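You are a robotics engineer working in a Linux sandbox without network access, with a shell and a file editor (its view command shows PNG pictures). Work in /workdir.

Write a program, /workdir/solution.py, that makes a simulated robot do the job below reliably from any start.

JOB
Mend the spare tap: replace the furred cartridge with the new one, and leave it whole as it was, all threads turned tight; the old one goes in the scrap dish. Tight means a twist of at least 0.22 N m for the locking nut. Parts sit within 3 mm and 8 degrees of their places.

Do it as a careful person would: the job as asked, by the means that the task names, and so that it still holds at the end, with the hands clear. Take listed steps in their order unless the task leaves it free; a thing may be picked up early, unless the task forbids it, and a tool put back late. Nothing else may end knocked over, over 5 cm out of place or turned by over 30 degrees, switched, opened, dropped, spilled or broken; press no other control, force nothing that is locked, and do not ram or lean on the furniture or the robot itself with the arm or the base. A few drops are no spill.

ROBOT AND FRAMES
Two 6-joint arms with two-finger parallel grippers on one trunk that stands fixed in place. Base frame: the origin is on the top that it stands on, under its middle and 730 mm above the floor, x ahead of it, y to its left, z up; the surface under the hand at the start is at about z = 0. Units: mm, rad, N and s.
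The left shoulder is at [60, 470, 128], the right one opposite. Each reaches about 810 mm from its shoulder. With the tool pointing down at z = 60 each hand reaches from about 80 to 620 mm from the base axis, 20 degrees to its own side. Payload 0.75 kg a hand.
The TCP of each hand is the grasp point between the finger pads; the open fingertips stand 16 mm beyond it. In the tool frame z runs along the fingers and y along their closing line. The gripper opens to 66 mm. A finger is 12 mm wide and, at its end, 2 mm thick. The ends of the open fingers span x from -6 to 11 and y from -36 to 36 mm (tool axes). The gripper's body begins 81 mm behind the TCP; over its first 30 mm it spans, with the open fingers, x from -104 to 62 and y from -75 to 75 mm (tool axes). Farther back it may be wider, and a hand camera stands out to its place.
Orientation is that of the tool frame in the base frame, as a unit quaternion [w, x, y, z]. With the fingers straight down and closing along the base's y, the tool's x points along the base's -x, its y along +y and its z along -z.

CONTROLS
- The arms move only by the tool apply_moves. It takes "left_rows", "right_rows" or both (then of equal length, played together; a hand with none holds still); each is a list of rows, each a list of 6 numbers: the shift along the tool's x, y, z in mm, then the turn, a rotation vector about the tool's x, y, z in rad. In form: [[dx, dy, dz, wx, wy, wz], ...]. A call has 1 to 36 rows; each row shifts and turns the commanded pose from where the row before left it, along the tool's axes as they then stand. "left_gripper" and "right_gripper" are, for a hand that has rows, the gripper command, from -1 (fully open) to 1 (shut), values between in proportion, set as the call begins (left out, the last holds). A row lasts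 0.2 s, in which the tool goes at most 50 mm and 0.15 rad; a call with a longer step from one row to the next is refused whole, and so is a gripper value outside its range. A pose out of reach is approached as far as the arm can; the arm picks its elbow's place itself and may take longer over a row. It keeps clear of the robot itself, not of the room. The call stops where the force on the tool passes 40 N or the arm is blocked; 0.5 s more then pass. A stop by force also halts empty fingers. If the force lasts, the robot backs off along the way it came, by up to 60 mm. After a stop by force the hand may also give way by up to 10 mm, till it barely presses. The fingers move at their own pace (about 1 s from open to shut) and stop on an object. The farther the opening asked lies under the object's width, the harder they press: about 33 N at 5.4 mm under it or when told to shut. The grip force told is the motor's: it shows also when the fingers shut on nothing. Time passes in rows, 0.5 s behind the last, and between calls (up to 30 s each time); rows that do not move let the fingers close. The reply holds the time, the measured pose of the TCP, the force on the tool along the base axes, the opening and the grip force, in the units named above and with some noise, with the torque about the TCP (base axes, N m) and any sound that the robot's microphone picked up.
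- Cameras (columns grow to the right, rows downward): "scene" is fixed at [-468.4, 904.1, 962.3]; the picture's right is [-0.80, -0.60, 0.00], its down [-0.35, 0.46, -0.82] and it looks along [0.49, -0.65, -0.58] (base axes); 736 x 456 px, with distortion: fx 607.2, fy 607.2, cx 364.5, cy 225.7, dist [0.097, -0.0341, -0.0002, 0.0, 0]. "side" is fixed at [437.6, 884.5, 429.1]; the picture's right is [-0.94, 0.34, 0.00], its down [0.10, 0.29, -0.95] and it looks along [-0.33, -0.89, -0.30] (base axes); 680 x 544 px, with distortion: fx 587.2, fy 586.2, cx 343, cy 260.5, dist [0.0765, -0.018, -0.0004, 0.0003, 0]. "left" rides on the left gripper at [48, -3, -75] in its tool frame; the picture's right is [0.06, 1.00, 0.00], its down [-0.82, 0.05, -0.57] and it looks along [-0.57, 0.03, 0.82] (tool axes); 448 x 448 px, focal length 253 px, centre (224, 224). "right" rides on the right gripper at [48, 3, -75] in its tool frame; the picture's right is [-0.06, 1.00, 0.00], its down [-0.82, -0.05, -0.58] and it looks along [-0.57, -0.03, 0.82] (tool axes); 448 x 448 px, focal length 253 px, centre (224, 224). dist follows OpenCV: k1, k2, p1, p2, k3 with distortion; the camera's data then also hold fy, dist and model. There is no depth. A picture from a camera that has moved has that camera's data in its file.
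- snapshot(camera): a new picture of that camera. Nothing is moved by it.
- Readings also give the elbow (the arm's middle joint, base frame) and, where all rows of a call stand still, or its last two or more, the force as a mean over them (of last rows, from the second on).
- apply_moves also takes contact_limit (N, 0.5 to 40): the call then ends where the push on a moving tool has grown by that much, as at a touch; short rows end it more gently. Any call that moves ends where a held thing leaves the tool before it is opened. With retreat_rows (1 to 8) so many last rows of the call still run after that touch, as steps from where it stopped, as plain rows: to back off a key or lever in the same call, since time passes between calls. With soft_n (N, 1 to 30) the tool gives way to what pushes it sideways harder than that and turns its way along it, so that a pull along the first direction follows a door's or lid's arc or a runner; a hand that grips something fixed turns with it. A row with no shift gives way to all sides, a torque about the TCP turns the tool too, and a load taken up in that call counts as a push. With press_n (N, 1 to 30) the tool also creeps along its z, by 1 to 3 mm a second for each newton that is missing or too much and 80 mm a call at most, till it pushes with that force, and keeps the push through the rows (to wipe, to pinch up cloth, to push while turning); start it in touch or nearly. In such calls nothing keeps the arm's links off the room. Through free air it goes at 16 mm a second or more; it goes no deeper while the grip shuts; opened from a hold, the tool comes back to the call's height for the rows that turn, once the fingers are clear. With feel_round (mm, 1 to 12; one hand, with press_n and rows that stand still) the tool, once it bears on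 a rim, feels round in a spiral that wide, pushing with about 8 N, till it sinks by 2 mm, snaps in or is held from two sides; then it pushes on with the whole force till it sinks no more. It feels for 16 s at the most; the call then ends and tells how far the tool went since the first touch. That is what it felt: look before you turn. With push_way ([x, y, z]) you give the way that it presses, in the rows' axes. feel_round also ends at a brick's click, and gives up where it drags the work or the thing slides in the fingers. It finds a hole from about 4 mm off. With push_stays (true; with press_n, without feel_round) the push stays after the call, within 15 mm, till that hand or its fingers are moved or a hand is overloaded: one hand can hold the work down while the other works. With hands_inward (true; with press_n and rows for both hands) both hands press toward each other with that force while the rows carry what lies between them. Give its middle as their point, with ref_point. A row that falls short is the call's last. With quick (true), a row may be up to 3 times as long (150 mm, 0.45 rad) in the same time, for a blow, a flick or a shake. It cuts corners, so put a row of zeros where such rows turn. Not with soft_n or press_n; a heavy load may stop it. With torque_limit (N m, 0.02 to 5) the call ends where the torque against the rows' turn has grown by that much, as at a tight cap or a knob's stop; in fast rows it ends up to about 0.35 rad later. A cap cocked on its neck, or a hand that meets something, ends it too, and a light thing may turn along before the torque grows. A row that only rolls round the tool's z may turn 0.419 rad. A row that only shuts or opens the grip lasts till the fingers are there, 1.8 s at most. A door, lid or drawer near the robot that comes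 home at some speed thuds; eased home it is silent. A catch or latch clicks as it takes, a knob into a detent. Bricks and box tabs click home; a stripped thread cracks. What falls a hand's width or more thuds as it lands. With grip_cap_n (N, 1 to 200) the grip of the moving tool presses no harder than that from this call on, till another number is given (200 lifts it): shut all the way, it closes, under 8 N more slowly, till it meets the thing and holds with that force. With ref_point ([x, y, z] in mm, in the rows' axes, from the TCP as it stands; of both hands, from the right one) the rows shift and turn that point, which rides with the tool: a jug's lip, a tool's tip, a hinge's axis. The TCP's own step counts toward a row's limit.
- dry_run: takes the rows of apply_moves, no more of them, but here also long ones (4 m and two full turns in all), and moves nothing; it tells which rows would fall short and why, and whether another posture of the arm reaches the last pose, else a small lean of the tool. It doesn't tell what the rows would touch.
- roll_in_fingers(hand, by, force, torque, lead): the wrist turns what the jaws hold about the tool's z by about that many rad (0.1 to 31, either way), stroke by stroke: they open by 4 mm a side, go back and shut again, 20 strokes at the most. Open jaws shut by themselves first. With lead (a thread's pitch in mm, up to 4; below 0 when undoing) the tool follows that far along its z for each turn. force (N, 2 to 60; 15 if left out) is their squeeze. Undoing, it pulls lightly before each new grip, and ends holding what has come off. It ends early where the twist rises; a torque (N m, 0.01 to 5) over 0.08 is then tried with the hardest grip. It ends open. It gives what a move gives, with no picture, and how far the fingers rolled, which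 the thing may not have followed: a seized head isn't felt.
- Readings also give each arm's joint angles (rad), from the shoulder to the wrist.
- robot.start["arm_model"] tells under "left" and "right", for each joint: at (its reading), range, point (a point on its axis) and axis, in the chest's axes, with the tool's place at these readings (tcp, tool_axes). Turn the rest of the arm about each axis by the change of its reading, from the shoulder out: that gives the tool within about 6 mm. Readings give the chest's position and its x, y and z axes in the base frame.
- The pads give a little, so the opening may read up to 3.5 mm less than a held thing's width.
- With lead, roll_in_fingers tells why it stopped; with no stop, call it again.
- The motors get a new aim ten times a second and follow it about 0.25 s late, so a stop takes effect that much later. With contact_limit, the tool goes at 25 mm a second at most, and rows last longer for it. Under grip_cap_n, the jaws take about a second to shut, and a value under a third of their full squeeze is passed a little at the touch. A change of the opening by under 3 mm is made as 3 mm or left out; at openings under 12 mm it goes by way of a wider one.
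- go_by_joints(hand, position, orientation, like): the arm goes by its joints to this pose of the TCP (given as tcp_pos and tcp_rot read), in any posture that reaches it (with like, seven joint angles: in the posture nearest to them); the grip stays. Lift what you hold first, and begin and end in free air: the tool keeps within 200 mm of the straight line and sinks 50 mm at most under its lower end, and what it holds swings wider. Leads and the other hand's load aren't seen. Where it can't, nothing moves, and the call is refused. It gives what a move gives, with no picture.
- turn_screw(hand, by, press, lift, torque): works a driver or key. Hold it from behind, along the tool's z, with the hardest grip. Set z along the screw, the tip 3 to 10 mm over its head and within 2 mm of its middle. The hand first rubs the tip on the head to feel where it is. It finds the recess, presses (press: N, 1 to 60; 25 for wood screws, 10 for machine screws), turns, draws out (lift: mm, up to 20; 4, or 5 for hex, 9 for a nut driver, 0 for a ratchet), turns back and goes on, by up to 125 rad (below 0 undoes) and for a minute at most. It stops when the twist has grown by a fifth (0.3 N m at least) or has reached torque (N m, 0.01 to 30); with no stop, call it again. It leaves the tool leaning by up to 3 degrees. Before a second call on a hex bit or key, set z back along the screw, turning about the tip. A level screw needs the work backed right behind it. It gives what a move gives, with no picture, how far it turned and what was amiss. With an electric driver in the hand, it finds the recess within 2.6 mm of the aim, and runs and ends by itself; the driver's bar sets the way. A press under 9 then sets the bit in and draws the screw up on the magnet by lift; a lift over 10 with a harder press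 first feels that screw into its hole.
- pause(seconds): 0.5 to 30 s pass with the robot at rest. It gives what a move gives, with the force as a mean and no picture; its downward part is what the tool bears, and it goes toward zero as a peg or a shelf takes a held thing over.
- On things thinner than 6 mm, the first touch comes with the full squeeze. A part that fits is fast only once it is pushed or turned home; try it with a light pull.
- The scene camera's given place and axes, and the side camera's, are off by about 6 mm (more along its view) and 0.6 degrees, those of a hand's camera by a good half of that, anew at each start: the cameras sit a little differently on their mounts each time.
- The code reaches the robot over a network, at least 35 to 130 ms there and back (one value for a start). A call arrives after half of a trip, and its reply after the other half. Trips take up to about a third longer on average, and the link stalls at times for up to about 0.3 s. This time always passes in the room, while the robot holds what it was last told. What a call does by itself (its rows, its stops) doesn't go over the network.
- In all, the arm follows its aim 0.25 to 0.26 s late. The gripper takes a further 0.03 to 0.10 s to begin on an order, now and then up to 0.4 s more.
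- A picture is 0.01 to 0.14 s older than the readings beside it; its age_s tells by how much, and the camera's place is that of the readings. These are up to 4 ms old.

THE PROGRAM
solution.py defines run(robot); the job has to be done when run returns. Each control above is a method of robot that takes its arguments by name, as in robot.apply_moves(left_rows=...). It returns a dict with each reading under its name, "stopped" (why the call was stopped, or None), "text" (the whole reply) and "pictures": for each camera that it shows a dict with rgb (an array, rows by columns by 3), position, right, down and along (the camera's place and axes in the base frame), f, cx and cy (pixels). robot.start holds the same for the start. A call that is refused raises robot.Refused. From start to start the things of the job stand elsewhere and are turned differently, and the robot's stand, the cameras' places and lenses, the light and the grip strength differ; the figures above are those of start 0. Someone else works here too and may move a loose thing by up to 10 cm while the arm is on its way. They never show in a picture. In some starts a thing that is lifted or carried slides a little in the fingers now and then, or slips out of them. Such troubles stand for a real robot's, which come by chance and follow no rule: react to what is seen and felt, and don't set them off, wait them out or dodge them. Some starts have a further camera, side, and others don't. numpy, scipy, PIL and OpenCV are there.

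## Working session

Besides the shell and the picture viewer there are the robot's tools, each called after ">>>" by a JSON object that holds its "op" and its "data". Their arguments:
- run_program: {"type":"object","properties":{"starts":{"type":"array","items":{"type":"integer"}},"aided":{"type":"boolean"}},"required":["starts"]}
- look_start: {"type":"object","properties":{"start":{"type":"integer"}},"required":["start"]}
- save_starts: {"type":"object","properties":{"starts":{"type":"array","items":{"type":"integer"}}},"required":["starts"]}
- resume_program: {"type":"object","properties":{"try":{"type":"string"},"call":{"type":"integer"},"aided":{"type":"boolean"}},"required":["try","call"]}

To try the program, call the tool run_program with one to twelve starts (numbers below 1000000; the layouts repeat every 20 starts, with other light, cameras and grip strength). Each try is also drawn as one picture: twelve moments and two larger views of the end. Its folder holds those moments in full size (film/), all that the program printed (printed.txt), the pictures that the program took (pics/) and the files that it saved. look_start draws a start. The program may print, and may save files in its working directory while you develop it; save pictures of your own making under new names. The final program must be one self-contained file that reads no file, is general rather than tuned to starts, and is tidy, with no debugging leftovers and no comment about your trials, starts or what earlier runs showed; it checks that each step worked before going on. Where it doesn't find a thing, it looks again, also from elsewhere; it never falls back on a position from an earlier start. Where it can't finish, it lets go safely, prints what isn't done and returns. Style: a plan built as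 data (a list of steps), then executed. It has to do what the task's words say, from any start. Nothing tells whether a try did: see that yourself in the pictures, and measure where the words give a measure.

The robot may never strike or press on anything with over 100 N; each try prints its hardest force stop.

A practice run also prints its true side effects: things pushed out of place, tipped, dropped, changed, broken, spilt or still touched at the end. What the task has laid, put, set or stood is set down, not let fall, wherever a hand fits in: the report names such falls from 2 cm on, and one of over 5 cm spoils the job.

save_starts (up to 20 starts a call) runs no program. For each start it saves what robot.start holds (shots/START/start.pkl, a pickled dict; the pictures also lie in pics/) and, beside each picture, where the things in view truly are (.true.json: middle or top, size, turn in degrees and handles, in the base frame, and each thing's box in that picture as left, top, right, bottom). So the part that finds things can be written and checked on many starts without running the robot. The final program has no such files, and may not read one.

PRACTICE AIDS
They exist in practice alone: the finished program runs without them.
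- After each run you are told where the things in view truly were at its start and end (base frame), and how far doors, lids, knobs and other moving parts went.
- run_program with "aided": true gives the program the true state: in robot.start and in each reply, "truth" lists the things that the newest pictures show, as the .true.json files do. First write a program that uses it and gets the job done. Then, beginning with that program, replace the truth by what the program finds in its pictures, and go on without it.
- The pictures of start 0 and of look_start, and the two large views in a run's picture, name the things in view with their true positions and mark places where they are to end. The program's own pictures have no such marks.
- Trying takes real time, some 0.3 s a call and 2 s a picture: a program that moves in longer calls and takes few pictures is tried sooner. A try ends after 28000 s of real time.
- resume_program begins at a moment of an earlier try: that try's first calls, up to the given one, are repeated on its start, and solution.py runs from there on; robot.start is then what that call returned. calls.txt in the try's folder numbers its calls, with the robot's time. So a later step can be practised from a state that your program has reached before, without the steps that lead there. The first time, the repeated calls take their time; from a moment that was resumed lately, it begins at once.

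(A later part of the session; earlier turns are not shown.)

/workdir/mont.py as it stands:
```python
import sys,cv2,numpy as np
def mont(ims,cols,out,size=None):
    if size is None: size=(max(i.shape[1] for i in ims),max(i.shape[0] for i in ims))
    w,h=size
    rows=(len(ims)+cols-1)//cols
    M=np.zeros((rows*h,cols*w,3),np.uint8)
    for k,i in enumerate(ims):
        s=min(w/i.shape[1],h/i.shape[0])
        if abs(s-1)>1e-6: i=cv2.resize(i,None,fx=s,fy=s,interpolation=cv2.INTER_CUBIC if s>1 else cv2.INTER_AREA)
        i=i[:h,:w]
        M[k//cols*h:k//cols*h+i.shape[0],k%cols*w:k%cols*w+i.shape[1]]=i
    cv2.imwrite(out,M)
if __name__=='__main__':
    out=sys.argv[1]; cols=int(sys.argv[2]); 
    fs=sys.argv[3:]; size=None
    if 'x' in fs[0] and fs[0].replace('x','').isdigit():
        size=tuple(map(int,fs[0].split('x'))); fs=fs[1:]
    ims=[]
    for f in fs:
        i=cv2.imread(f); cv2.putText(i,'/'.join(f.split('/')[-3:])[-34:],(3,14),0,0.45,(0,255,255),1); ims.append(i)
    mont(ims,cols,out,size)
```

```bash
cd /workdir && sed -n 1,300p src/g_job.py
```

```text
# ---------------------------------------------------------------- the job

# Places at which the tap is sought, each with the camera's heading (degrees).
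OVERVIEWS = [(195, 20, 0), (140, -20, 0), (260, 20, 0), (195, -20, 60), (195, 20, -60), (195, 200, 0), (195, -200, 0)]
# Calibration views: back and to the left of the tap, height, the wrist's roll, its two leans (degrees).
SURVEY_VIEWS = [(30, 0, 270, 0, 15, 0), (0, 0, 230, 75, 0, 0), (0, 0, 230, 160, 0, 0), (40, 30, 240, 100, -15, -15),
                (0, 0, 230, -75, 0, 0), (0, 0, 230, -160, 0, 0), (40, -30, 240, -100, -15, 15)]
WIDE_VIEWS = [(x, y, BOARD_TOP) for x in (40, -130) for y in (-90, 90, -260, 260)]  # in the board's frame
STROKE = radians(160)
THREAD, STROKE_LEAD = 4.7, 1.33
# Two readings have to pass these twists. They include the wrist's friction, so both lie well over 0.22 N m.
TIGHT, TIGHT_ENOUGH = 0.36, 0.31


class Job(Bench):
    def __init__(self, robot):
        super().__init__([Arm(robot, name) for name in ("left", "right")])
        self.busy = []

    # -- the steps

    def measure(self):
        """Find the tap and the board, and calibrate both arms on them."""
        for arm in self.arms:
            arm.errors = np.zeros(15)
        self.stand_clear()
        place, shot = self.find_tap()
        self.arms.sort(key=lambda arm: arm is not shot.arm)
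        self.survey = Survey(place)
        self.survey.add(shot)
        for arm in self.arms:
            self.engage(arm)
            good = 0
            for view in SURVEY_VIEWS:
                arm.go(*self.survey_pose(arm, *view), within=25, pace=40)
                TAG("survey")  #D
                good += self.survey.add(arm.look())
            if good < len(SURVEY_VIEWS) - 2:
                raise Trouble("the tap is not clear in the pictures")
            if arm is self.arms[0]:
                self.survey.add_board()

    def find_dish(self):
        self.dish = self.seek("dish", self.dish, DISH, RED, 1)

    def find_part(self, name):
        """Look for a part, round where it was and then all over the board, till a close look bears it out."""
        part, sights = self.parts[name], []
        if part.foot is not None:
            self.tap_has_moved()
        places = placed(self.survey.board, lattice(np.arange(-300, 260, 4), span(400, 4), [0]))
        for shot in self.views(part.foot):
            sights = sights[-2:] + [Sight(shot)]
            pose = len(sights) > 1 and Search(part, sights).best(*self.resting_poses(part, places))
            if pose:
                if self.inspect(part, pose[0]):
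                    return
                places = places[norm((places - pose[0])[:, :2], axis=1) > 15]
        raise Trouble(f"the {name} is not to be seen")

    def bring(self, name, goal):
        """Bring a part to the "board", the "dish" or the "tap"; one that is on the tap is fitted anew."""
        part = self.parts[name]
        for _ in range(4):
            if part.where == "lost":
                self.find_part(name)
            if part.where == goal != "tap":
                return
            if part.where == "tap":
                part.foot, part.R = self.on_axis(part.foot[2]), rot_z(self.survey.tap[2])
            rib_unknown = part.ribbed and part.where in ("board", "dish") and not self.find_rib(part)
            route = part.where != "askew" and self.route(part, "board" if rib_unknown else goal)
            if not route:
                self.retrieve(part)
                continue
            arm, grip, stop, foot, yaw = route
            dbg("ROUTE", part.name, part.where, "->", stop, arm.name, np.degrees([heading(-grip[:, 0]), np.arccos(-grip[2, 2])]), foot, np.degrees(yaw))  #D
            self.pick(arm, part, grip)
            if stop == "tap":
                self.mount(arm, part)
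            elif stop == "dish":
                self.find_dish()
                self.set_down(arm, part, stop)
            else:
                self.set_down(arm, part, stop, foot, yaw)
            if stop == goal:
                return
        raise Trouble(f"the {name} does not get there")

    def stand_clear(self):
        for arm in self.arms:
            self.rest(arm)

    def recover(self):
        """Free the hands after a failed step. What one still holds is laid on the board, to be looked for anew."""
        for arm in sorted(self.busy, key=lambda arm: arm.held is not None):
            part = arm.held
            arm.bear(0)
            if part is not None:
                arm.shut()
                part.where, part.foot = "lost", at_height(arm.p, BOARD_TOP)
                arm.hang = part.height + FINGERTIPS
                in_tap = norm((arm.p - self.on_axis(0))[:2]) < 20 and arm.p[2] - arm.hang < self.tap_top()
                if arm.gap > 5 and (self.fits(arm, part) or not in_tap):
                    self.lay_down(arm, part)
            arm.release(arm.ajar)
            arm.go(*arm.within_reach(arm.p - 40 * arm.R[:, 2], arm.R), 5, pace=8)
            self.rise(arm, pace=15)
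            arm.open_to(Arm.OPENING)

    # -- moving about

    def nearest(self, point):
        """The hand to look at a point with: the one that holds something, or else the nearer one."""
        return min(self.arms, key=lambda arm: (arm.held is None, norm(arm.shoulder - point)))

    def rest(self, arm):
        """Bring a hand up and in front of its own shoulder."""
        p = arm.home(300)
        arm.go(p, down(0), 25, 40, self.way_to(arm, p, down(0)))
        self.busy = [other for other in self.busy if other is not arm]

    def engage(self, arm):
        """Make this the only hand over the board."""
        for other in self.busy:
            if other is not arm:
                self.rest(other)
        self.busy = [arm]

    def way_to(self, arm, p, R):
        """The corners of the way up, across and down to a pose."""
        if self.survey is None or norm((p - arm.p)[:2]) < 12 and norm(logm(R @ arm.R.T)) < 0.3:
            return []
        z = self.travel_height(arm.p, p, arm.hang)
        return [arm.within_reach(at_height(at, z), tool) for at, tool in ((arm.p, arm.R), (p, R)) if at[2] < z - 4]

    def travel(self, arm, p, R, within):
        self.engage(arm)
        arm.go(p, R, within, via=self.way_to(arm, p, R))

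    def rise(self, arm, pace):
        z = self.travel_height(arm.p, arm.p, arm.hang)
        if arm.p[2] < z:
            arm.go(*arm.within_reach(at_height(arm.p, z), arm.R), 5, pace)

    # -- looking

    def survey_pose(self, arm, back, left, z, roll, pitch, lean):
        """A calibration pose, drawn back toward the shoulder as far as the arm needs."""
        outward = unit(self.on_axis(0) - at_height(arm.shoulder, 0))
        aside = np.cross(UP, outward)
        R = expm(radians(pitch) * aside + radians(lean) * outward) @ down(heading(outward) + radians(roll))
        for further in range(0, 300, 15):
            p = self.on_axis(z) - (back + further) * outward + left * aside
            if arm.ease(p, R) > 0:
                return p, R
        raise Trouble("the tap is out of reach")

    def look_at(self, arm, point, R, z):
        """A picture of a point, past whatever the hand holds, with the tool turned as R and at the height z."""
        seat, turn = arm.mount
        p = point - R @ seat
        rays = [R @ turn @ [aside, -0.4, 1] for aside in ((0,) if arm.held is None else (-0.5, 0.5))]
        places = sorted((p + ray * (z - p[2]) / ray[2] for ray in rays), key=lambda at: norm(at - arm.shoulder))
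        for share in np.arange(0, 1, 0.04):
            for p in places:
                p = p + share * (arm.home(z) - p)
                if self.room(arm, p, R, self.obstacles(tap=False)) > 0:
                    self.travel(arm, p, R, 6)
                    return arm.look()
        raise Trouble("there is no room to look from")

    def find_tap(self):
        """The tap's rough place and a picture of it: its lever's dots are sought, and then seen from right above."""
        def look(place, yaw):
            point = at_height(place, LEVER_TOP)
            TAG("overview")  #D
            shot = self.look_at(self.nearest(point), point, down(radians(yaw)), 330)
            dots = find_dots(shot, point, 250)
            if dots is None:
                return None, shot
            red, blue = shot.camera().on_plane(dots, point)
            dbg("dots", red, np.degrees(heading(blue - red)))  #D
            return np.r_[(red - rot_z(heading(blue - red)) @ LEVER_DOTS[0])[:2], heading(blue - red)], shot

        for *place, yaw in OVERVIEWS:
            first, shot = look(place, yaw)
            if first is not None:
                second, shot = look(first, yaw)
                if second is not None and norm((second - first)[:2]) < 45 and abs(wrap(second[2] - first[2])) < 0.4:
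                    return second, shot
        raise Trouble("the tap is not to be seen")

    def views(self, near):
        """Wide pictures: of the place `near`, or without one those of the survey, and then of all the board."""
        points = list(placed(self.survey.board, WIDE_VIEWS))
        if near is None:
            yield from (view["shot"] for view in self.survey.views[::-1])
        else:
            points = sorted(points + [at_height(near, BOARD_TOP)], key=lambda point: norm((point - near)[:2]))
        for point in points:
            arm = self.nearest(point)
            for turn in radians((0, 100, -100)):
                TAG("wide")  #D
                yield self.look_at(arm, point, down(heading(point - arm.shoulder) + turn), 240)

    def seek(self, name, near, *shape):
        """The place of the plate or the dish, once a picture bears out the one before it."""
        shots = []
        for shot in self.views(near):
            shots.append(shot)
            place = find_rectangle(shots, *shape)
            if place is not None and near is not None and norm((place - near)[:2]) < 10:
                return place
            near = place
        raise Trouble(f"the {name} is not to be seen")

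    def tap_has_moved(self):
        """Look from afar whether the tap has been moved, and if so place it anew."""
        place = self.seek("tap", self.survey.tap, PLATE, WOOD, -1, self.survey.tap[2])
        moved = norm((place - self.survey.tap) * [1, 1, 90]) > 7
        dbg("plate", (place - self.survey.tap) * [1, 1, 57.3])  #D
        if moved:
            self.survey.tap = place
            self.survey.follow(self.busy[0].look())
        return moved

    def close_views(self, part, middle, first):
        """Close pictures of a place from all sides that leave room for a hand, beginning at the heading `first`."""
        obstacles = [(place, box, margin + 6) for place, box, margin in self.obstacles(part)]
        arms = sorted(self.arms, key=lambda arm: norm(arm.shoulder - middle))
        for turn in ALL_ROUND:
            for arm, distance, lean in product(arms, (65, 95, 125, 155), (15, 0, 30, -15)):
                R = rot_z(first) @ grips([turn], lean)[0]
                p = middle - distance * R[:, 2]
                if self.way_room(arm, p, R, obstacles) > 0.4:
                    self.travel(arm, p, R, 4)
                    TAG("inspect " + part.name)  #D
                    yield Sight(arm.look())
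                    break

    def inspect(self, part, near):
        """Look closely whether a part is at this place, and how it stands or lies there."""
        outward = heading(near - self.nearest(near).shoulder)
        search = Search(part, list(islice(self.close_views(part, near, outward), 3)))
        middles, axes = self.resting_poses(part, near + lattice(span(18, 3), span(18, 3), [0]))
        if part.handle:
            top_shows = any(find_dots(sight.shot, near, 35) is not None for sight in search.sights)
            right_way = axes[:, 2] >= 0 if top_shows else axes[:, 2] <= 0
            middles, axes = middles[right_way], axes[right_way]
        pose = search.best(middles, axes)
        R = pose and search.orientation(*pose)
        if R is None:
            return False
        foot = pose[0] - pose[1] * part.height / 2
        on_tap = norm((foot - self.on_axis(0))[:2]) < 8 and foot[2] > part.seat - 8
        ground = foot[2] if on_tap else self.grounded([pose[0]])[0, 2]
        where = "tap" if on_tap else "dish" if beside(pose[0], self.dish, DISH) == 0 else "board"
        if R[2, 2] > np.cos(radians(11)) and abs(foot[2] - ground) < 7:
            guess = at_height(pose[0], ground), rot_z(heading(R[:, 0]))
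            fits = [sight.pose(part, *guess, (6, 6, 6 * on_tap, 0)) for sight in search.sights]
            if not any(fits):
                return False
            foot, R = next(fit for fit in fits if fit)
            foot = foot if on_tap else at_height(foot, ground)
        elif where != "dish" or part.name != "old cartridge" or pose[0][2] > DISH[4] + part.radius + 4:
            where = "askew"
        part.where, part.foot, part.R = where, foot, R
        dbg("FOUND", part.name, where, foot, R[:, 2] * 10, LAST.get(NAMES[part.name]))  #D
        return True

    def find_rib(self, part):
        """Look round a standing cartridge till its rib shows. Tells whether it did."""
        for sight in self.close_views(part, part.middle, part.yaw):
            self.sight_part(part, sight.shot)
            if sight.rib_turn(part.foot, part.R) is not None:
                return True
        return False

    def sight_tap(self, shot):
        """Place the tap anew by its plate and its top. Tells whether that top is as it should be."""
        self.survey.follow(shot)
        sight, stack = Sight(shot), self.stack()
        if stack:
            pose = sight.pose(stack[0], self.on_axis(stack[0].foot[2]), rot_z(self.survey.tap[2]), (5, 5, 0, 0))
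        else:
            score, *pose = sight.settle(NECK_RINGS, self.on_axis(0), np.eye(3), (5, 5, 0, 0))
            dbg("neck", round(score, 2), pose[0])  #D
            pose = pose if score > CLEAR else None
        dbg("tap", self.survey.tap * [1, 1, 57.3], None if pose is None else pose[0] - self.on_axis(0))  #D
        if pose is not None:
            self.survey.tap = np.r_[pose[0][:2], self.survey.tap[2]]
        return pose is not None

    def sight_part(self, part, shot):
        """Bring the place of a part that stands under the hand up to date."""
        if part.where == "tap":
            pose = (self.on_axis(0), rot_z(self.survey.tap[2])) if self.sight_tap(shot) else None
        else:
            pose = Sight(shot).pose(part, part.foot, part.R, (9, 9, 0, 0))
```

```bash
cd /workdir && sed -n 301,600p src/g_job.py
```

```text
        if pose is None:
            part.where = "lost"
            raise Trouble(f"the {part.name} is not where it was")
        part.foot, part.R = at_height(pose[0], part.foot[2]), pose[1]

    def hover(self, arm, part, foot, R):
        """Hold the part over a place and look how it sits between the fingers. Tells whether its rib shows."""
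        self.travel(arm, *arm.holding(foot, R), 2)
        TAG("held " + part.name)  #D
        shot = arm.look()
        if arm.gap < 5:
            raise Trouble(f"the {part.name} is not in the hand")
        (p, tool), (offset, turn) = arm.pose_at(shot.q), arm.grasp
        sight = Sight(shot)
        pose = sight.pose(part, p + tool @ offset - 6 * UP, tool @ turn, (4, 4, 11, radians(9)), p, tool[:, 1])
        if pose is not None:
            arm.grasp = (pose[0] - p) @ tool, tool.T @ pose[1]
            dbg("in hand", tool @ (arm.grasp[0] - offset), np.degrees(logm(pose[1] @ (tool @ turn).T)))  #D
        return part.ribbed and pose is not None and sight.rib_turn(*pose) is not None

    # -- taking and leaving a part

    def pick(self, arm, part, grip):
        """Look at a part, grip it, free it and lift it."""
        on_tap = part.where == "tap"
        self.engage(arm)
        arm.open_to(part.opening)
        self.travel(arm, part.foot + (part.height + 30) * UP, part.R @ grip, 1.5)
        TAG("above " + part.name)  #D
        self.sight_part(part, arm.look())
        R = part.R @ grip
        arm.go(part.foot + part.hold * UP, R, 0.8, pace=12, via=[(part.foot + (part.height + 24) * UP, R)])
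        if on_tap and part.joint == "thread":
            arm.roll(self.stroke(arm, -1))
        self.grip(arm, part)
        if on_tap:
            if part.joint == "thread":
                self.unscrew(arm, part)
                R = down(heading(-arm.R[:, 0]))
            arm.go(self.on_axis(arm.p[2] + 12), R, 4, pace=3)
        arm.hold(part, part.hold * UP, grip, part.hold)
        self.rise(arm, pace=8 if on_tap else 25)

    @staticmethod
    def fits(arm, part):
        return -4.5 < arm.gap - 2 * part.radius < 3

    def grip(self, arm, part):
        arm.shut()
        if not self.fits(arm, part):
            part.where = "lost"
            raise Trouble(f"the {part.name} is not between the fingers")

    @staticmethod
    def lower(arm, p, R):
        """Lower the hand in short steps till it is at `p` or what it holds rests on something."""
        height = max(arm.p[2] - p[2], 0)
        for z in np.linspace(height, 0, int(height / 6.5) + 2)[1:]:
            arm.step(p + z * UP, R, pace=2, learn=False)
            dbg("lower", round(z), arm.p - p - z * UP, arm.force)  #D
            if arm.p[2] - p[2] - z > 6.5:
                return

    @staticmethod
    def let_go(arm, part):
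        """Open the fingers and take them straight up, clear of the part."""
        arm.release(part.opening)
        arm.go(at_height(arm.p, part.foot[2] + part.height + 30), arm.R, 4, pace=12)

    def place_for(self, arm, part, grip, where):
        """The place (foot, yaw) at which a held part is best left."""
        ease, foot, yaw = self.relay((arm, grip), part) if where == "board" else (0, None, None)
        if ease < 0.1:
            _, foot, yaw = self.end_pose([(arm, grip)], part, where)
        if foot is None:
            raise Trouble(f"there is no place for the {part.name} within reach")
        return foot, yaw

    def set_down(self, arm, part, where, *place):
        """Stand the held part at a place (foot, yaw), or without one at the best."""
        foot, yaw = place or self.place_for(arm, part, arm.grasp[1].T, where)
        self.hover(arm, part, foot + 35 * UP, rot_z(yaw))
        arm.go(*arm.holding(foot + 16 * UP, rot_z(yaw)), 2, pace=15)
        self.lower(arm, *arm.holding(foot - 2 * UP, rot_z(yaw)))
        part.where, part.foot, part.R = where, foot, rot_z(yaw)
        self.let_go(arm, part)
        TAG("left " + part.name)  #D
        self.sight_part(part, arm.look())

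    def lay_down(self, arm, part):
        """Lower a part onto the board by feel, however it sits between the fingers."""
        grip = arm.grasp[1].T if arm.grasp[1][2, 2] < -0.9 else part.grips[0]
        self.rise(arm, pace=6)
        part.foot, yaw = self.place_for(arm, part, grip, "board")
        self.travel(arm, part.foot + (arm.hang + 5) * UP, rot_z(yaw) @ grip, 3)
        self.lower(arm, part.foot + FINGERTIPS * UP, rot_z(yaw) @ grip)

    # -- a part that has fallen

    def retrieve(self, part):
        """Take up a part that lies askew or in an awkward place, and stand it on the board."""
        arm, tcp, grip = self.any_grip(part)
        R = part.R @ grip
        dbg("RETRIEVE", part.name, arm.name, "tool z", R[:, 2] * 10, "lean on part", np.degrees(np.arccos(-grip[2, 2])).round())  #D
        self.engage(arm)
        arm.open_to(part.narrow_opening)
        back = FETCH_WAY[-1][0] * R[:, 2]
        self.travel(arm, part.foot + part.R @ tcp - back, R, 1.5)
        TAG("fetch " + part.name)  #D
        score, middle, _ = Search(part, [Sight(arm.look())]).refine(part.middle, part.R[:, 2])
        dbg("fetch", round(score, 2), middle - part.middle)  #D
        part.where = "lost"
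        if score < FAINT / 1.5 or norm((middle - part.middle)[:2]) > 7:
            raise Trouble(f"the {part.name} is not where it was")
        p = part.foot + part.R @ tcp
        arm.go(p, R, 1.2, pace=10)
        self.grip(arm, part)
        turn = part.squaring(grip)
        tcp, grip = turn @ tcp, turn @ grip
        arm.hold(part, tcp, grip, part.height + FINGERTIPS)
        arm.go(p - back, R, 5, pace=10)
        if grip[2, 2] > -np.cos(radians(40)) or self.end_pose([(arm, grip)], part, "board")[0] < 0.1:
            arm = self.hand_over(arm, part, self.second_grip(part, tcp, grip)[1])
        self.set_down(arm, part, "board")

    def hand_over(self, giver, part, grip):
        """Hold a part out to the other hand, which looks at it and takes it by its top. Gives that hand."""
        taker = next(arm for arm in self.arms if arm is not giver)
        self.travel(giver, *giver.holding(*self.meeting(giver, taker, grip)), 3)
        foot, R = giver.p + giver.R @ giver.grasp[0], giver.R @ giver.grasp[1]

        def over(height):
            return foot + height * R[:, 2], R @ grip

        self.busy.append(taker)
        taker.open_to(part.opening)
        taker.go(*over(part.height + 30), 1.5, via=[over(part.height + 70)])
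        TAG("offered " + part.name)  #D
        pose = Sight(taker.look()).pose(part, foot, R, (7, 7, 7, radians(13)), giver.p, giver.R[:, 1])
        if pose is None:
            raise Trouble(f"the {part.name} is not to be seen in the other hand")
        dbg("offered", (pose[0] - foot) @ R, np.degrees(logm(R.T @ pose[1])))  #D
        foot, R = pose[0], pose[1] if part.handle else frames(pose[1][:, 2], R[:, 0])
        taker.go(*over(part.hold), 1.0, pace=10, via=[over(part.height + 24)])
        self.grip(taker, part)
        taker.hold(part, part.hold * UP, part.squaring(grip) @ grip, part.hold)
        giver.release(part.opening)
        giver.go(giver.p - 60 * giver.R[:, 2], giver.R, 5, pace=12)
        self.engage(taker)
        return taker

    # -- at the tap

    def mount(self, arm, part):
        """Put the held part on the tap, make it fast, and look whether it sits right."""
        def facing():
            if part.joint == "thread":
                return down(heading(self.on_axis(0) - arm.shoulder) + STROKE) @ arm.grasp[1]
            return rot_z(self.survey.tap[2])

        top = self.tap_top()
        for _ in range(2):
            p, tool = arm.holding(self.on_axis(top + 14), facing())
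            TAG("tap for " + part.name)  #D
            if self.sight_tap(self.look_at(arm, self.on_axis(top), tool, p[2])) or not self.tap_has_moved():
                break
        R = facing()
        rib_shows = self.hover(arm, part, self.on_axis(top + 14), R)
        if part.ribbed and not rib_shows:
            raise Trouble(f"the rib of the {part.name} is not to be seen")
        arm.go(*arm.holding(self.on_axis(part.entry + 4), R), 0.5, pace=5, via=[arm.holding(self.on_axis(top + 8), R)])
        TAG("entry " + part.name); arm.look()  #D
        arm.heard = ""
        self.insert(arm, part, self.on_axis(part.seat + THREAD * (part.joint == "thread")), R)
        arm.held, part.where, part.foot = None, "tap", self.on_axis(part.seat)
        if part.joint == "thread":
            self.screw(arm, part)
        self.let_go(arm, part)
        if part.joint == "push":
            self.press(arm, part)
        TAG("left " + part.name)  #D
        pose = Sight(arm.look()).pose(part, self.on_axis(part.seat + 4), R, (3, 3, 9, 0))
        dbg("sits", None if pose is None else (pose[0] - part.foot, np.degrees(logm(pose[1] @ R.T)[2]).round(1)))  #D
        if pose is None or pose[0][2] > part.seat + 3.5 or part.handle and norm(logm(pose[1] @ R.T)) > radians(5):
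            part.where = "lost"
            raise Trouble(f"the {part.name} does not sit right")

    def insert(self, arm, part, foot, R):
        """Lower the held part to `foot`; where it sticks, stir it under a light push and go on."""
        for size in (0, 1.2, 2.0, 3.0, 2.0, 1.2):
            if size:
                z = arm.p[2] - 4
                ring = [arm.holding(foot + size * rot_z(angle)[:, 0], R @ rot_z(radians(3 * size) * np.sin(angle / 2)))
                        for angle in np.linspace(0, 4 * pi, 17)]
                ring = [(at_height(p, z), tool) for p, tool in ring + [arm.holding(foot, R)]]
                arm.step(*ring[-1], pace=2, via=ring[:-1], learn=False)
                dbg("STIR", size, arm.p - ring[-1][0], arm.force)  #D
            self.lower(arm, *arm.holding(foot - 2 * UP, R))
            short = arm.p[2] - arm.holding(foot, R)[0][2]
            dbg("short", round(short, 1))  #D
            if short < 4.5:
                arm.bear(0)
                return
        raise Trouble(f"the {part.name} does not go home")

    def press(self, arm, part):
        """Press on a part with both fingertips till it snaps home."""
        R, top = down(heading(-arm.R[:, 0])), part.seat + part.pad[1] + FINGERTIPS
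        arm.open_to(2 * part.pad[0] - 4)
        arm.go(self.on_axis(top + 6), R, 1.2, pace=8)
        arm.step(self.on_axis(top - 1), R, pace=2, learn=False)
        for give in range(-5, -41, -5):
            if arm.heard.rfind("snap") > arm.heard.rfind("pop") or arm.force[2] > 31:
                break
            arm.bear(give)
        arm.bear(0)
        if "snap" not in arm.heard: dbg("NO SNAP")  #D
        arm.go(self.on_axis(part.seat + part.height + 30), R, 4, pace=8)
        arm.open_to(part.opening)

    @staticmethod
    def stroke(arm, end):
        """The roll that is left to the counterclockwise (+1) or clockwise (-1) end of the wrist's way."""
        return end * STROKE - arm.q[5] * np.sign(arm.chain.state(arm.q)[2][5, 2])

    def regrip(self, arm, part, end, rise):
        """Let go of the nut, roll the wrist back to one end of its way and grip it `rise` over its seat."""
        arm.open_to(part.opening)
        arm.roll(self.stroke(arm, end))
        p, R = self.on_axis(part.seat + part.hold + np.clip(rise, 0, THREAD)), down(heading(-arm.R[:, 0]))
        if norm((arm.p - p) * [1, 1, 0.7]) > 1.3 or norm(logm(R @ arm.R.T)) > 0.015:
            arm.go(p, R, 1.0)
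        self.grip(arm, part)

    def unscrew(self, arm, part):
        """Turn the nut, stroke by stroke, till a light pull lifts it."""
        arm.roll(0.5, pace=0.1)
        for stroke in range(1, 9):
            arm.roll(self.stroke(arm, 1), pace=0.3)
            dbg("stroke", arm.p, arm.gap, arm.twist)  #D
            if stroke * STROKE_LEAD > THREAD:
                p, R = self.on_axis(arm.p[2]), down(heading(-arm.R[:, 0]))
                arm.step(p + 9 * UP, R, pace=4, learn=False)
                dbg("pull", arm.p[2] - p[2], arm.force)  #D
                if arm.p[2] - p[2] > 5.5:
                    return
                arm.step(p, R, pace=4, learn=False)
            self.regrip(arm, part, -1, stroke * STROKE_LEAD)
        raise Trouble("the nut does not come off")

    def screw(self, arm, part):
        """Turn the nut down, stroke by stroke, and then in small steps till it is tight."""
        for stroke in range(1, 8):
            arm.bear(-1.5)
            stopped = arm.roll(self.stroke(arm, -1), pace=0.25 if stroke < 3 else 0.1, torque_limit=0.15)
            dbg("stroke", arm.p, arm.gap, arm.twist, stopped, np.degrees(arm.q[5]))  #D
            arm.bear(0)
            if stopped:
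                break
            self.regrip(arm, part, 1, THREAD - stroke * STROKE_LEAD)
        if not stopped or stroke < 3:
            raise Trouble("the nut does not run down its thread")
        if self.stroke(arm, -1) > -radians(25):
            self.regrip(arm, part, 0, 0)
        twists = [0]
        for _ in range(9):
            arm.roll(-radians(2.5), pace=0.03)
            twists = sorted(twists + [arm.twist])
            dbg("tighten", arm.twist, arm.p, arm.gap)  #D
            if twists[-2] > TIGHT:
                break
        arm.bear(0)
        if twists[-2] < TIGHT_ENOUGH:
            raise Trouble("the nut does not get tight")
```

```bash
cd /workdir && cat dev.py t_drop2.py build.py; grep -E "=====|DROPPED|FOUND|RETRIEVE|TROUBLE|STOP|search" runs/030_start59/dbg.txt | cut -c1-220 | head -50
```

```text
import pickle, traceback, numpy as np, cv2
np.set_printoptions(precision=1,suppress=True,linewidth=250)
_f=[None]; LOG=[]; LAST={}; JOB=[]; _tag=['']; T0=[]
NAMES={'lever':"tap lever",'dome':"dome cover",'nut':"locking nut",'old cartridge':"furred cartridge",'new cartridge':"new cartridge"}
def TAG(t): _tag[0]=t
def dbg(*a):
    if _f[0] is None: _f[0]=open('dbg.txt','w')
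    print(*a,file=_f[0],flush=True)
def things(T):
    if T is None: return {}
    return {t['name']:t for t in (T if isinstance(T,list) else T['things']) if 'centre' in t}
def log_shot(sh,reply):
    sh.truth=things(reply.get('truth')); LAST.update(sh.truth); sh.index=len(LOG); sh.tag=_tag[0]
    a=sh.arm
    if not T0 and 'dome cover' in sh.truth: T0.append(np.array(sh.truth['dome cover']['centre'])*[1,1,0])
    LOG.append(dict(tag=sh.tag,hand=a.name,rgb=sh.rgb,q=sh.q,f=sh.f,c=sh.centre,gap=sh.gap,truth=sh.truth,errors=a.errors.copy(),time=a.time,held=getattr(a.held,'name',None),call=a.robot._n-1))
TAP0=[]
def rz(a): return np.array([[np.cos(a),-np.sin(a),0],[np.sin(a),np.cos(a),0],[0,0,1]])
def log_pose(sight,part,score,pose):
    sh=sight.shot; t=sh.truth.get(NAMES[part.name]); msg=''
    if t is not None and T0 and JOB and pose is not None:
        if not TAP0: TAP0.append(JOB[0].survey.tap.copy())
        tap=TAP0[0]; R=rz(np.radians(t['yaw']+90)); c=np.array(t['centre'],float); c[2]=t['foot_top_z'][0]
        if part.name=='lever': c-=R[:,1]*33.5
        if 'cart' in part.name: c+=R[:,0]*.8
        c=rz(tap[2])@(c-T0[0])+[tap[0],tap[1],0]; R=rz(tap[2])@R; M=pose[1]@R.T
        msg=f"err {pose[0]-c} yaw {np.degrees(np.arctan2(M[1,0],M[0,0])):.1f} tilt {np.degrees(np.arccos(min(1,pose[1][2,2]))):.1f}/{t['tilt']}"
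    dbg('POSE',sh.index,sh.tag,'|',part.name,'%.2f'%score,None if pose is None else pose[0],msg)
def log_trouble(job,e):
    dbg('TROUBLE',e,[(f.name,f.lineno) for f in traceback.extract_tb(e.__traceback__)][1:],job.arms[0].robot._n-1)
def dump(robot,**k):
    st={n:v for n,v in robot.start.items() if n!='pictures'}
    pickle.dump(dict(start=st,log=LOG,steps=STEPS,**k),open('log.pkl','wb'))
STEPS=[]
def log_step(a,postures,aims,way,learn):
    STEPS.append(dict(hand=a.name,t=a.time,q0=postures[0],goal=postures[-1],aim=aims[-1],way=way.copy(),q=a.q.copy(),lag=a.lag.copy(),learn=learn,n=len(aims),held=getattr(a.held,'name',None),bias=a.bias.copy(),prev=postures[-2]))
# dev only: lets chosen parts fall while they are lifted or carried, to exercise the recovery
def install(robot):
    seed=int(abs(robot.start['left_tcp_pos'][0])*10+abs(robot.start['right_tcp_pos'][1])*10)
    rng=np.random.default_rng(seed+SEED)
    order=[(n,w) for n in ('lever','dome','nut') for w in ('tap','board')]+[('old cartridge','tap'),('new cartridge','board')]
    todo={order[k] for k in rng.choice(8,NDROP,replace=False)}
    pick=Job.pick
    def dropping(job,arm,part,grip):
        key=(part.name,part.where); p0=part.foot+part.hold*UP
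        pick(job,arm,part,grip)
        if key not in todo: return
        todo.discard(key)
        if rng.random()<.4: p=arm.p+(p0-arm.p)*rng.uniform(0,.6)
        elif key[1]=='tap': p=arm.p+unit(at_height(arm.shoulder,0)-at_height(arm.p,0)+[rng.uniform(0,300),0,0])*rng.uniform(5,90)
        else: p=at_height(arm.p+(job.on_axis(0)-arm.p)*rng.uniform(.2,1),arm.p[2])
        arm.go(p,arm.R,8); a=arm.ajar; arm.open_to(66); arm.go(arm.p+25*UP,arm.R,25); arm.shut(); arm.ajar=a
        dbg('DROPPED',key,p); print('drop',part.name[:3],end='; ')
        raise Trouble('x')
    Job.pick=dropping
NDROP=3; SEED=0
def run(robot):
    install(robot)
    try: prog.run(robot)
    except Exception as e:
        dbg('CRASH',traceback.format_exc()); print('CRASH',repr(e))
    finally:
        job=JOB[0]; dump(robot,tap=TAP0[0] if TAP0 else job.survey and job.survey.tap,board=job.survey and job.survey.board,dish=job.dish)
import sys,glob,re
src=''.join(open(f).read() for f in sorted(glob.glob('/workdir/src/[a-y]_*.py')))
mode=sys.argv[1] if len(sys.argv)>1 else 'dev'
if mode=='final':
    out=''.join(l for l in src.splitlines(True) if not l.rstrip().endswith('#D'))
    open('/workdir/solution.py','w').write(out.rstrip()+'\n')
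else:
    head='import sys; sys.path.insert(0,"/workdir")\nfrom dev import *\n'
    open('/workdir/prog.py','w').write(head+src)
    tail=open(sys.argv[2]).read() if len(sys.argv)>2 else ''
    open('/workdir/solution.py','w').write('import sys; sys.path.insert(0,"/workdir")\nfrom prog import *\nimport prog\n'+tail)
===== find the tap and calibrate the arms 0
===== find the scrap dish 36
===== find the new cartridge 36
search new cartridge [15, 14] 0 
search new cartridge [15, 14, 13] 0 
search new cartridge [14, 13, 12] 35 0.27 [ 160.3 -162.9   41.2] t0 | 0.14 [ 158.1 -174.3   29.4] t117
search new cartridge [13, 12, 11] 35 0.27 [ 160.3 -162.9   41.2] t0 | 0.17 [ 158.1 -174.4   27.2] t120
search new cartridge [16, 17, 18] 0 
search new cartridge [12, 11, 10] 0 
search new cartridge [11, 10, 9] 1 
search new cartridge [10, 9, 8] 1 
search new cartridge [9, 8, 7] 3 
search new cartridge [8, 7, 6] 0 
search new cartridge [7, 6, 5] 0 
search new cartridge [6, 5, 4] 0 
search new cartridge [5, 4, 3] 0 
search new cartridge [4, 3, 2] 0 
search new cartridge [3, 2, 1] 0 
search new cartridge [2, 1, 19] 0 
search new cartridge [1, 19, 20] 0 
search new cartridge [19, 20, 21] 0 
search new cartridge [20, 21, 22] 0 
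search new cartridge [21, 22, 23] 0 
search new cartridge [22, 23, 24] 0 
search new cartridge [23, 24, 25] 24 0.14 [ 155.6 -154.4   35.6] t115 | 0.07 [ 152.6 -147.9   26.9] t101
search new cartridge [26, 27, 28] 0 
search new cartridge [24, 25, 29] 0 
search new cartridge [25, 29, 30] 7 0.09 [ 142.5 -143.7   27.8] t90
search new cartridge [29, 30, 31] 14 0.15 [ 153.9 -156.2   38.5] t98
search new cartridge [32, 33, 34] 0 
search new cartridge [30, 31, 35] 0 
search new cartridge [31, 35, 36] 0 
search new cartridge [35, 36, 37] 0 
search new cartridge [36, 37, 38] 0 
search new cartridge [37, 38, 39] 0 
search new cartridge [38, 39, 40] 0 
search new cartridge [39, 40, 41] 0 
search new cartridge [40, 41, 42] 13 0.16 [ 164.1 -177.6   34. ] t81
search new cartridge [43, 44, 45] 0 
search new cartridge [41, 42, 46] 3 0.06 [ 156.6 -174.6   27.3] t87
search new cartridge [42, 46, 47] 4 0.08 [ 156.9 -165.9   36. ] t97
search new cartridge [46, 47, 48] 0 
search new cartridge [47, 48, 49] 0 
search new cartridge [48, 49, 50] 0 
search new cartridge [49, 50, 51] 0 
TROUBLE the new cartridge is not to be seen [('find_part', 1265)] 127
===== find the new cartridge 131
search new cartridge [15, 14] 0 
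search new cartridge [15, 14, 13] 0 
search new cartridge [14, 13, 12] 35 0.27 [ 160.3 -162.9   41.2] t0 | 0.14 [ 158.1 -174.3   29.4] t117
```

```bash
cd /workdir && cat show2.py an32.py off.py; ls runs/030_start59 | head
```

```text
import sys,pickle,cv2,glob,re,numpy as np
from mont import mont
# show2.py 'runglob' 'tag regex' cols crop scale [max]
cols=int(sys.argv[3]); crop=eval(sys.argv[4]); sc=float(sys.argv[5]); ims=[]
for run in sorted(glob.glob('runs/'+sys.argv[1])):
    try: D=pickle.load(open(run+'/log.pkl','rb'))['log']
    except Exception: continue
    for i,e in enumerate(D):
        if re.search(sys.argv[2],e['tag']):
            im=cv2.resize(e['rgb'][crop[2]:crop[3],crop[0]:crop[1],::-1].copy(),None,fx=sc,fy=sc,interpolation=cv2.INTER_CUBIC)
            cv2.putText(im,f"{run[5:].replace('_start','/')} {i} {e['tag']}",(3,14),0,0.45,(0,255,255),1); ims.append(im)
mont(ims[:int(sys.argv[6]) if len(sys.argv)>6 else 99],cols,'v/a.png')
from off import *
def true_mid(sh,name,D,T0):
    t=sh.truth[NAMES[name]]; tap=D['tap']
    return rot_z(tap[2])@(np.array(t['centre'],float)-T0)+[tap[0],tap[1],0],t['tilt']
def bench(arms,D):
    r=Fake(); r.start=D['start']; j=Job(r); j.arms=list(arms.values()); j.survey=Survey(D['tap']); j.survey.board=D['board']; j.dish=D['dish']; return j
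def cases():
    for run in (52,55,56,59,61):
        arms,shots,D=load(f'024_start{run}')
        T0=[np.array(s.truth['dome cover']['centre'])*[1,1,0] for s in shots if 'dome cover' in s.truth][0]
        b=bench(arms,D)
        for name in ('new cartridge','lever','dome','nut','old cartridge'):
            ss={k:[s for s in shots if s.tag==k+' '+name] for k in('fell','over','close')}
            b.parts[name].where='lost'
            if ss['close']: yield run,name,b,ss,true_mid(ss['close'][0],name,D,T0)
if __name__=='__main__':
    L=[]; prog.dbg=lambda *a: L.append(a)
    for run,name,b,ss,(tm,tilt) in cases():
        part=b.parts[name]; t0=time.process_time(); L.clear()
        sights=[Sight(s) for s in ss['over']]
        places=placed(b.survey.board, lattice(span(260, 4), span(400, 4), [0]))
        S=Search(part,sights); pose=S.best(*b.resting_poses(part,places)); t1=time.process_time()
        msg=''
        if pose:
            R=Search(part,sights[:2]+[Sight(ss['close'][0])]).orientation(*pose)
            msg=f"err {pose[0]-tm} tilt {np.degrees(np.arccos(pose[1][2])):.0f}/{tilt}"
            if R is not None and R[2,2]<.98:
                part.foot,part.R=pose[0]-pose[1]*part.height/2,R
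                try:
                    arm,tcp,grip=b.any_grip(part); e,g2=b.second_grip(part,tcp,grip)
                    msg+=f" grip {arm.name} lean {np.degrees(np.arccos(-grip[2,2])):.0f} toolz {(R@grip)[2,2]:.2f} ease {L[-1][2]:.2f} second {e:.2f}"
                    if grip[2,2]>-.76:
                        arm.hold(part,tcp,grip,70); taker=[a for a in b.arms if a is not arm][0]
                        foot,RR=b.meeting(arm,taker,g2); msg+=f" meet {L[-1][1]:.2f}"; arm.held=None; part.where='lost'
                except Trouble as e: msg+=' '+str(e); part.where='lost'
        print(run,name[:5],tm.round(),f"{t1-t0:.1f}s {time.process_time()-t1:.1f}s",[l for l in L if l[0]=='search'][0][3],[l for l in L if l[0]=='search'][0][4][:4],msg,flush=True)
import sys; sys.path.insert(0,'/workdir')
import dev; dev._f[0]=open('/tmp/dbg.txt','w')
from prog import *
import prog, glob, time
from mont import mont
class Fake: pass
def load(run):
    D=pickle.load(open(glob.glob('/workdir/runs/'+run+'/log.pkl')[0],'rb'))
    r=Fake(); r.start=D['start']; arms={n:Arm(r,n) for n in('left','right')}; shots=[]
    for i,e in enumerate(D['log']):
        s=Shot(arms[e['hand']],e['rgb'],e['f'],e['c'],e['q'],e['gap']); s.truth=e['truth']; s.tag=e['tag']; s.index=i; s.e=e; shots.append(s)
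        arms[e['hand']].errors=e['errors']
    return arms,shots,D
def resurvey(arms,shots):
    for a in arms.values(): a.errors=np.zeros(15)
    ov=[s for s in shots if s.tag=='overview']
    tap=find_rectangle(ov,PLATE,-1); board=find_rectangle(ov,BOARD,1); S=Survey(tap,board)
    for a in sorted(arms.values(),key=lambda a:norm(a.shoulder[:2]-tap[:2])):
        for s in shots:
            if s.arm is a and s.tag in('overview','survey'): S.add(s)
    return S
def free_cam(S,v):
    c0=v['shot'].camera()
    def cam(x): return Camera(c0.p+x[:3],expm(x[3:])@c0.R,c0.f,c0.centre)
    def m(x):
        c=cam(x); r=[edge_misses(c,S.tap,S.board,v['edges'])]; w=[np.full(len(r[0]),.1)]
        if v['dots'] is not None: r.append((c.project(placed(S.tap,LEVER_DOTS+LEVER_SEAT*UP))-v['dots']).ravel()); w.append(np.full(4,1.))
        return np.concatenate(r),np.concatenate(w)
    x=np.zeros(6)
    for sc in(2,.7,.3): x=robust_fit(m,x,np.zeros(6),np.array([5,5,5,.03,.03,.03]),sc)
    return x,cam(x),m(x)[0]
calls.txt
dbg.txt
film
film.png
log.pkl
pics
printed.txt
solution.py
```

```bash
cd /workdir && python3 show2.py '030_start59' 'inspect' 6 '(0,448,0,448)' 0.6 12; grep -n "TROUBLE" runs/030_start59/dbg.txt | cut -c1-200
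```

```text
133:TROUBLE the new cartridge is not to be seen [('find_part', 1265)] 127
225:TROUBLE the new cartridge is not to be seen [('find_part', 1265)] 222
308:TROUBLE x [('bring', 1284), ('dropping', 21)] 290
333:TROUBLE the lever is out of reach [('bring', 1280), ('retrieve', 1608), ('any_grip', 1166)] 319
338:TROUBLE the lever is out of reach [('bring', 1280), ('retrieve', 1608), ('any_grip', 1166)] 324
342:TROUBLE the lever is out of reach [('bring', 1280), ('retrieve', 1608), ('any_grip', 1166)] 328
346:TROUBLE the lever is out of reach [('bring', 1280), ('retrieve', 1608), ('any_grip', 1166)] 332
```

View /workdir/v/a.png

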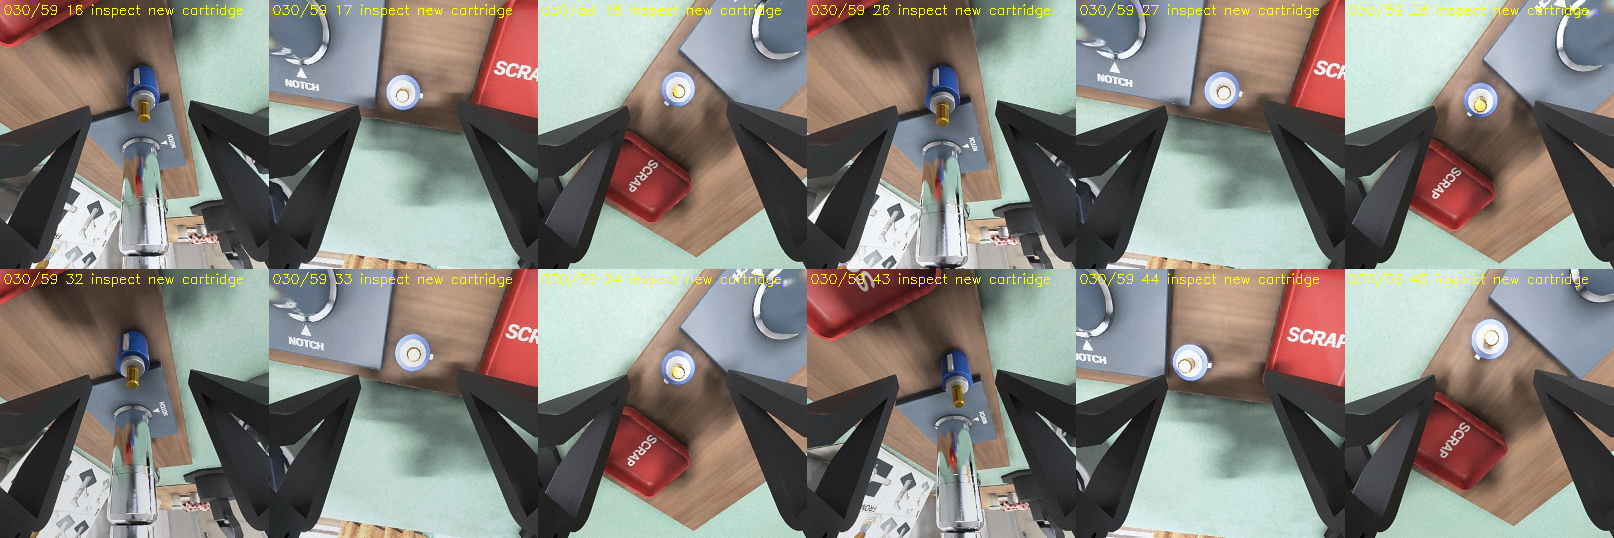

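```bash
cd /workdir && for s in 48 55; do echo "## $s"; n=$(grep -n "held up" runs/030_start$s/dbg.txt | head -1 | cut -d: -f1); sed -n "$((n-10)),$((n+22))p" runs/030_start$s/dbg.txt | cut -c1-190; done
```

```text
## 48
l t 206.2 lee 25 to [128.4  71.5 240. ] e [ 0.2 -0.4  0.7] [-0.1  0.  -0. ] F [-0.9  7.7 -6.6] gap 66.0
l t 210.7 lee 25 to [112.7  40.2 240. ] e [-0.4  0.2  1.7] [-0.2  0.1  0.1] F [ 1.9 -5.4  3.2] gap 66.0
search dome [25, 26] 77253 0.11 [-54.4   1.3  13.5] t156 | 0.11 [158.3  53.8  58.7] t111 | 0.10 [158.   98.3  48.3] t96
l t 220.6 lee 25 to [156.4  50.6 240. ] e [-0.7 -1.2 -0.3] [ 0.1  0.  -0.1] F [-1.6  7.2 -5.4] gap 66.0
search dome [25, 26, 27] 96576 0.14 [-78.9 -83.8  24.2] t121 | 0.10 [-77.3 -82.8  23.7] t56 | 0.09 [93.6 68.9 41.5] t171
l t 232.1 lee 25 to [310. 390. 300.] e [-2.3  0.3 -0.5] [ 1.1 -0.3  0.1] F [ 1.7 -1.  -3.2] gap 66.0
r t 239.0 lee 25 to [ -62.8 -128.5  106.5] e [2.2 1.9 0.5] [ 0.1  0.6 -0.2] F [ 0.2 -2.1 -4.9] gap 66.0
r t 245.5 lee 25 to [-78.9 -83.8  89.2] e [ 4.1 -0.6  0.4] [ 0.2 -0.8 -0.6] F [-2.5  6.8  0.5] gap 66.0
r t 247.0 lee 20 to [-78.9 -83.8  89.2] e [ 0.8 -0.   0.9] [0.1 0.  0.2] F [-2.1  6.2 -0.1] gap 66.0
r t 251.0 lee 25 to [-110.9  -78.    80.5] e [-27.3   6.  -62.9] [-47.3   3.7 152.1] F [  4.9 -10.3  -3.1] gap 66.0
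TROUBLE the right hand is held up [('bring', 1272), ('find_part', 1262), ('inspect', 1451), ('close_views', 1443), ('travel', 1345), ('go', 382)] 101
bear 0 at [-85.6 -82.7 142.6] F [-1.   4.3  3.8] gap 66.0
r t 255.6 lee 25 to [-89.3 -82.4 181.1] e [10.6  5.7  5.9] [  3.6  -0.7 -13.5] F [-4.9  9.1  3.8] gap 66.0
r t 257.4 lee 20 to [-89.3 -82.4 181.1] e [15.  10.6  2.1] [ 3.3  0.8 -4.1] F [-4.2  7.4  5. ] gap 66.0
r t 259.2 lee 15 to [-89.3 -82.4 181.1] e [22.  19.1  5.6] [ 4.   2.1 -1.7] F [-5.1  8.5  3.4] gap 66.0
TROUBLE the right hand is held up [('recover', 1313), ('go', 382)] 106
bear 0 at [-105.4  -90.3  186. ] F [  5.  -12.5  -5.1] gap 66.0
r t 263.4 lee 25 to [-109.2  -87.   226.4] e [15.6 18.8  6.3] [-0.6  2.3  1.3] F [ 2.9 -4.6 -8.3] gap 66.0
r t 265.4 lee 20 to [-109.2  -87.   226.4] e [20.  36.4 10.6] [-1.   2.8  1.3] F [ 2.8 -3.5 -6.2] gap 66.0
TROUBLE the right hand is held up [('recover', 1313), ('go', 382)] 110
bear 0 at [-115.6 -110.9  226.5] F [  5.8 -13.   -5.8] gap 66.0
r t 269.6 lee 25 to [-120.9 -107.7  266.6] e [21.8 19.9  8.1] [-2.9  0.4  3.1] F [  7.6 -11.3  -8.4] gap 66.0
r t 271.7 lee 20 to [-120.9 -107.7  266.6] e [30.2 35.4 19.5] [-4.6  0.6  1.2] F [ 5.7 -6.1 -7.6] gap 66.0
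TROUBLE the right hand is held up [('recover', 1313), ('go', 382)] 114
bear 0 at [-130.8 -135.   258.4] F [  6.  -11.2  -8.3] gap 66.0
r t 275.9 lee 25 to [-136.2 -133.3  298.8] e [31.4  7.  18.7] [-5.3 -0.2  2.6] F [ 9.4 -9.8 -8.3] gap 66.0
TROUBLE the right hand is held up [('recover', 1313), ('go', 382)] 117
bear 0 at [-157.3 -136.6  286.1] F [  8.1 -11.5  -9.2] gap 66.0
r t 280.1 lee 25 to [-163.5 -137.3  325.7] e [ 19. -12.  21.] [-4.7  0.7  2.6] F [ 10.7 -10.9 -10.4] gap 66.0
r t 282.1 lee 20 to [-163.5 -137.3  325.7] e [ 50.5 -24.9  26.7] [-6.4  3.4 -0.4] F [-14.4  15.3  10.8] gap 66.0
TROUBLE the right hand is held up [('recover', 1313), ('go', 382)] 121
bear 0 at [-198.3 -114.1  317.7] F [ 10.  -12.5 -10.8] gap 66.0
r t 285.0 lee 25 to [-170.  -136.5  356.9] e [ 56.3 -27.5  26.9] [-2.4  2.   0.9] F [ 12.4 -11.3 -11.6] gap 66.0
## 55
l t 807.8 lee 25 to [245.  125.3 149.3] e [-1.2  1.3  0.1] [ 0.1  0.1 -0.1] F [-1.8  2.5 -2.1] gap 66.0
l t 818.6 lee 25 to [292.5 123.8 136.6] e [-1.3  0.7  0.4] [-0.1  0.1 -0.3] F [ 0.9 -1.   0.2] gap 66.0
search lever [86, 87, 88] 2825 0.08 [249.7 109.7  55.2] t78 | 0.07 [247.6 125.1  61.6] t101 | 0.07 [226.6 109.7  50.3] t83
l t 826.9 lee 25 to [310. 390. 300.] e [ 1.5 -4.2  2.2] [ 0.6 -0.3 -0.1] F [-4.6  2.9 -7.3] gap 66.0
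r t 831.2 lee 25 to [ 148.1 -189.8  240. ] e [ 1.9 -2.4 -0.9] [-0.   1.1 -0.2] F [ 2.   2.6 -0.9] gap 66.0
search lever [81, 85, 89] 104430 0.13 [  4.4 -47.3  16. ] t33 | 0.12 [  6.8 -49.8  18.2] t57 | 0.12 [  7.4 -50.7  22.8] t79
r t 840.2 lee 25 to [  12.6 -109.3  124.3] e [-0.4 -0.6  2.3] [0.3 0.9 0.3] F [-1.4  3.4 -2.8] gap 66.0
r t 845.7 lee 25 to [ 62.2 -71.3 124.3] e [-0.4 -4.1 -5.7] [-2.  -0.6 -0.7] F [1.7 3.7 0.1] gap 66.0
r t 847.2 lee 20 to [ 62.2 -71.3 124.3] e [-0.1  0.2 -0.2] [ 0. -0.  0.] F [ 0.3  0.6 -0.8] gap 66.0
r t 851.6 lee 25 to [-45.2 -85.4 124.3] e [-48.5  -4.6 -18. ] [ 28.5 -10.2 -52.9] F [  3.5 -11.6  -4. ] gap 66.0
TROUBLE the right hand is held up [('bring', 1272), ('find_part', 1262), ('inspect', 1451), ('close_views', 1443), ('travel', 1345), ('go', 382)] 260
bear 0 at [  3.2 -80.7 142.3] F [  3.  -11.9  -3.4] gap 66.0
r t 855.7 lee 25 to [  1.3 -81.3 182.4] e [  1.5 -22.9   0.1] [-1.7  0.5  3.4] F [0.1 2.3 5.4] gap 66.0
r t 857.5 lee 20 to [  1.3 -81.3 182.4] e [-18.7 -21.    4.3] [-0.4  1.3  3.1] F [-0.4  8.4  4.2] gap 66.0
TROUBLE the right hand is held up [('recover', 1313), ('go', 382)] 264
bear 0 at [ 20.8 -56.  179.2] F [  1.8 -12.7  -3.8] gap 66.0
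r t 860.2 lee 25 to [ 17.5 -56.9 219.2] e [-3.1 -2.4 39.1] [-0.2 -0.   0.1] F [  2.7 -12.8  -3.7] gap 66.0
r t 861.0 lee 20 to [ 17.5 -56.9 219.2] e [-3.1 -2.7 38.9] [-0.2 -0.1  0.1] F [  1.7 -11.6  -4.2] gap 66.0
r t 861.9 lee 15 to [ 17.5 -56.9 219.2] e [-3.1 -2.8 38.8] [-0.2 -0.1  0.1] F [  2.7 -11.3  -3.5] gap 66.0
r t 862.7 lee 12 to [ 17.5 -56.9 219.2] e [-3.3 -3.  38.6] [-0.3 -0.   0.1] F [  0.8 -10.8  -2.5] gap 66.0
TROUBLE the right hand is held up [('recover', 1313), ('go', 382)] 270
bear 0 at [ 14.8 -52.9 175.9] F [0.3 3.4 5.6] gap 66.0
r t 865.8 lee 25 to [ 11.8 -54.7 215.4] e [-4.5  0.1 21.4] [ 1.7 -2.4  1.2] F [  1.8 -12.7  -4.5] gap 66.0
r t 866.7 lee 20 to [ 11.8 -54.7 215.4] e [-4.5  0.  21.4] [ 1.7 -2.3  1.1] F [  2.2 -12.9  -4.5] gap 66.0
r t 867.5 lee 15 to [ 11.8 -54.7 215.4] e [-4.5 -0.2 21.4] [ 1.7 -2.3  1.1] F [  1.6 -12.9  -5.9] gap 66.0
r t 868.3 lee 12 to [ 11.8 -54.7 215.4] e [-4.5 -0.3 21.3] [ 1.7 -2.3  1.1] F [  1.8 -11.6  -4.9] gap 66.0
r t 869.1 lee 10 to [ 11.8 -54.7 215.4] e [-4.5 -0.5 21.2] [ 1.6 -2.3  1.1] F [  2.9 -10.2  -3.7] gap 66.0
===== take the lever off 278
r t 871.1 lee 25 to [ 310. -390.  300.] e [ 294.  -335.9  105.7] [ -0.3   1.2 -86.9] F [ 0.7 -8.6 -2.6] gap 66.0
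TROUBLE the right hand is held up [('bring', 1272), ('find_part', 1256), ('tap_has_moved', 1426), ('seek', 1416), ('views', 1411), ('look_at', 1375), ('travel', 1344), ('engage', 1333), ('re
bear 0 at [  7.7 -68.6 190.1] F [-3.3 15.4  2.1] gap 66.0
r t 875.5 lee 25 to [  9.2 -68.9 230.5] e [-30.8  -3.    3.7] [ 2.1  4.8 -6. ] F [  1.  -15.1  -5.8] gap 66.0
TROUBLE the right hand is held up [('recover', 1313), ('go', 382)] 282
```

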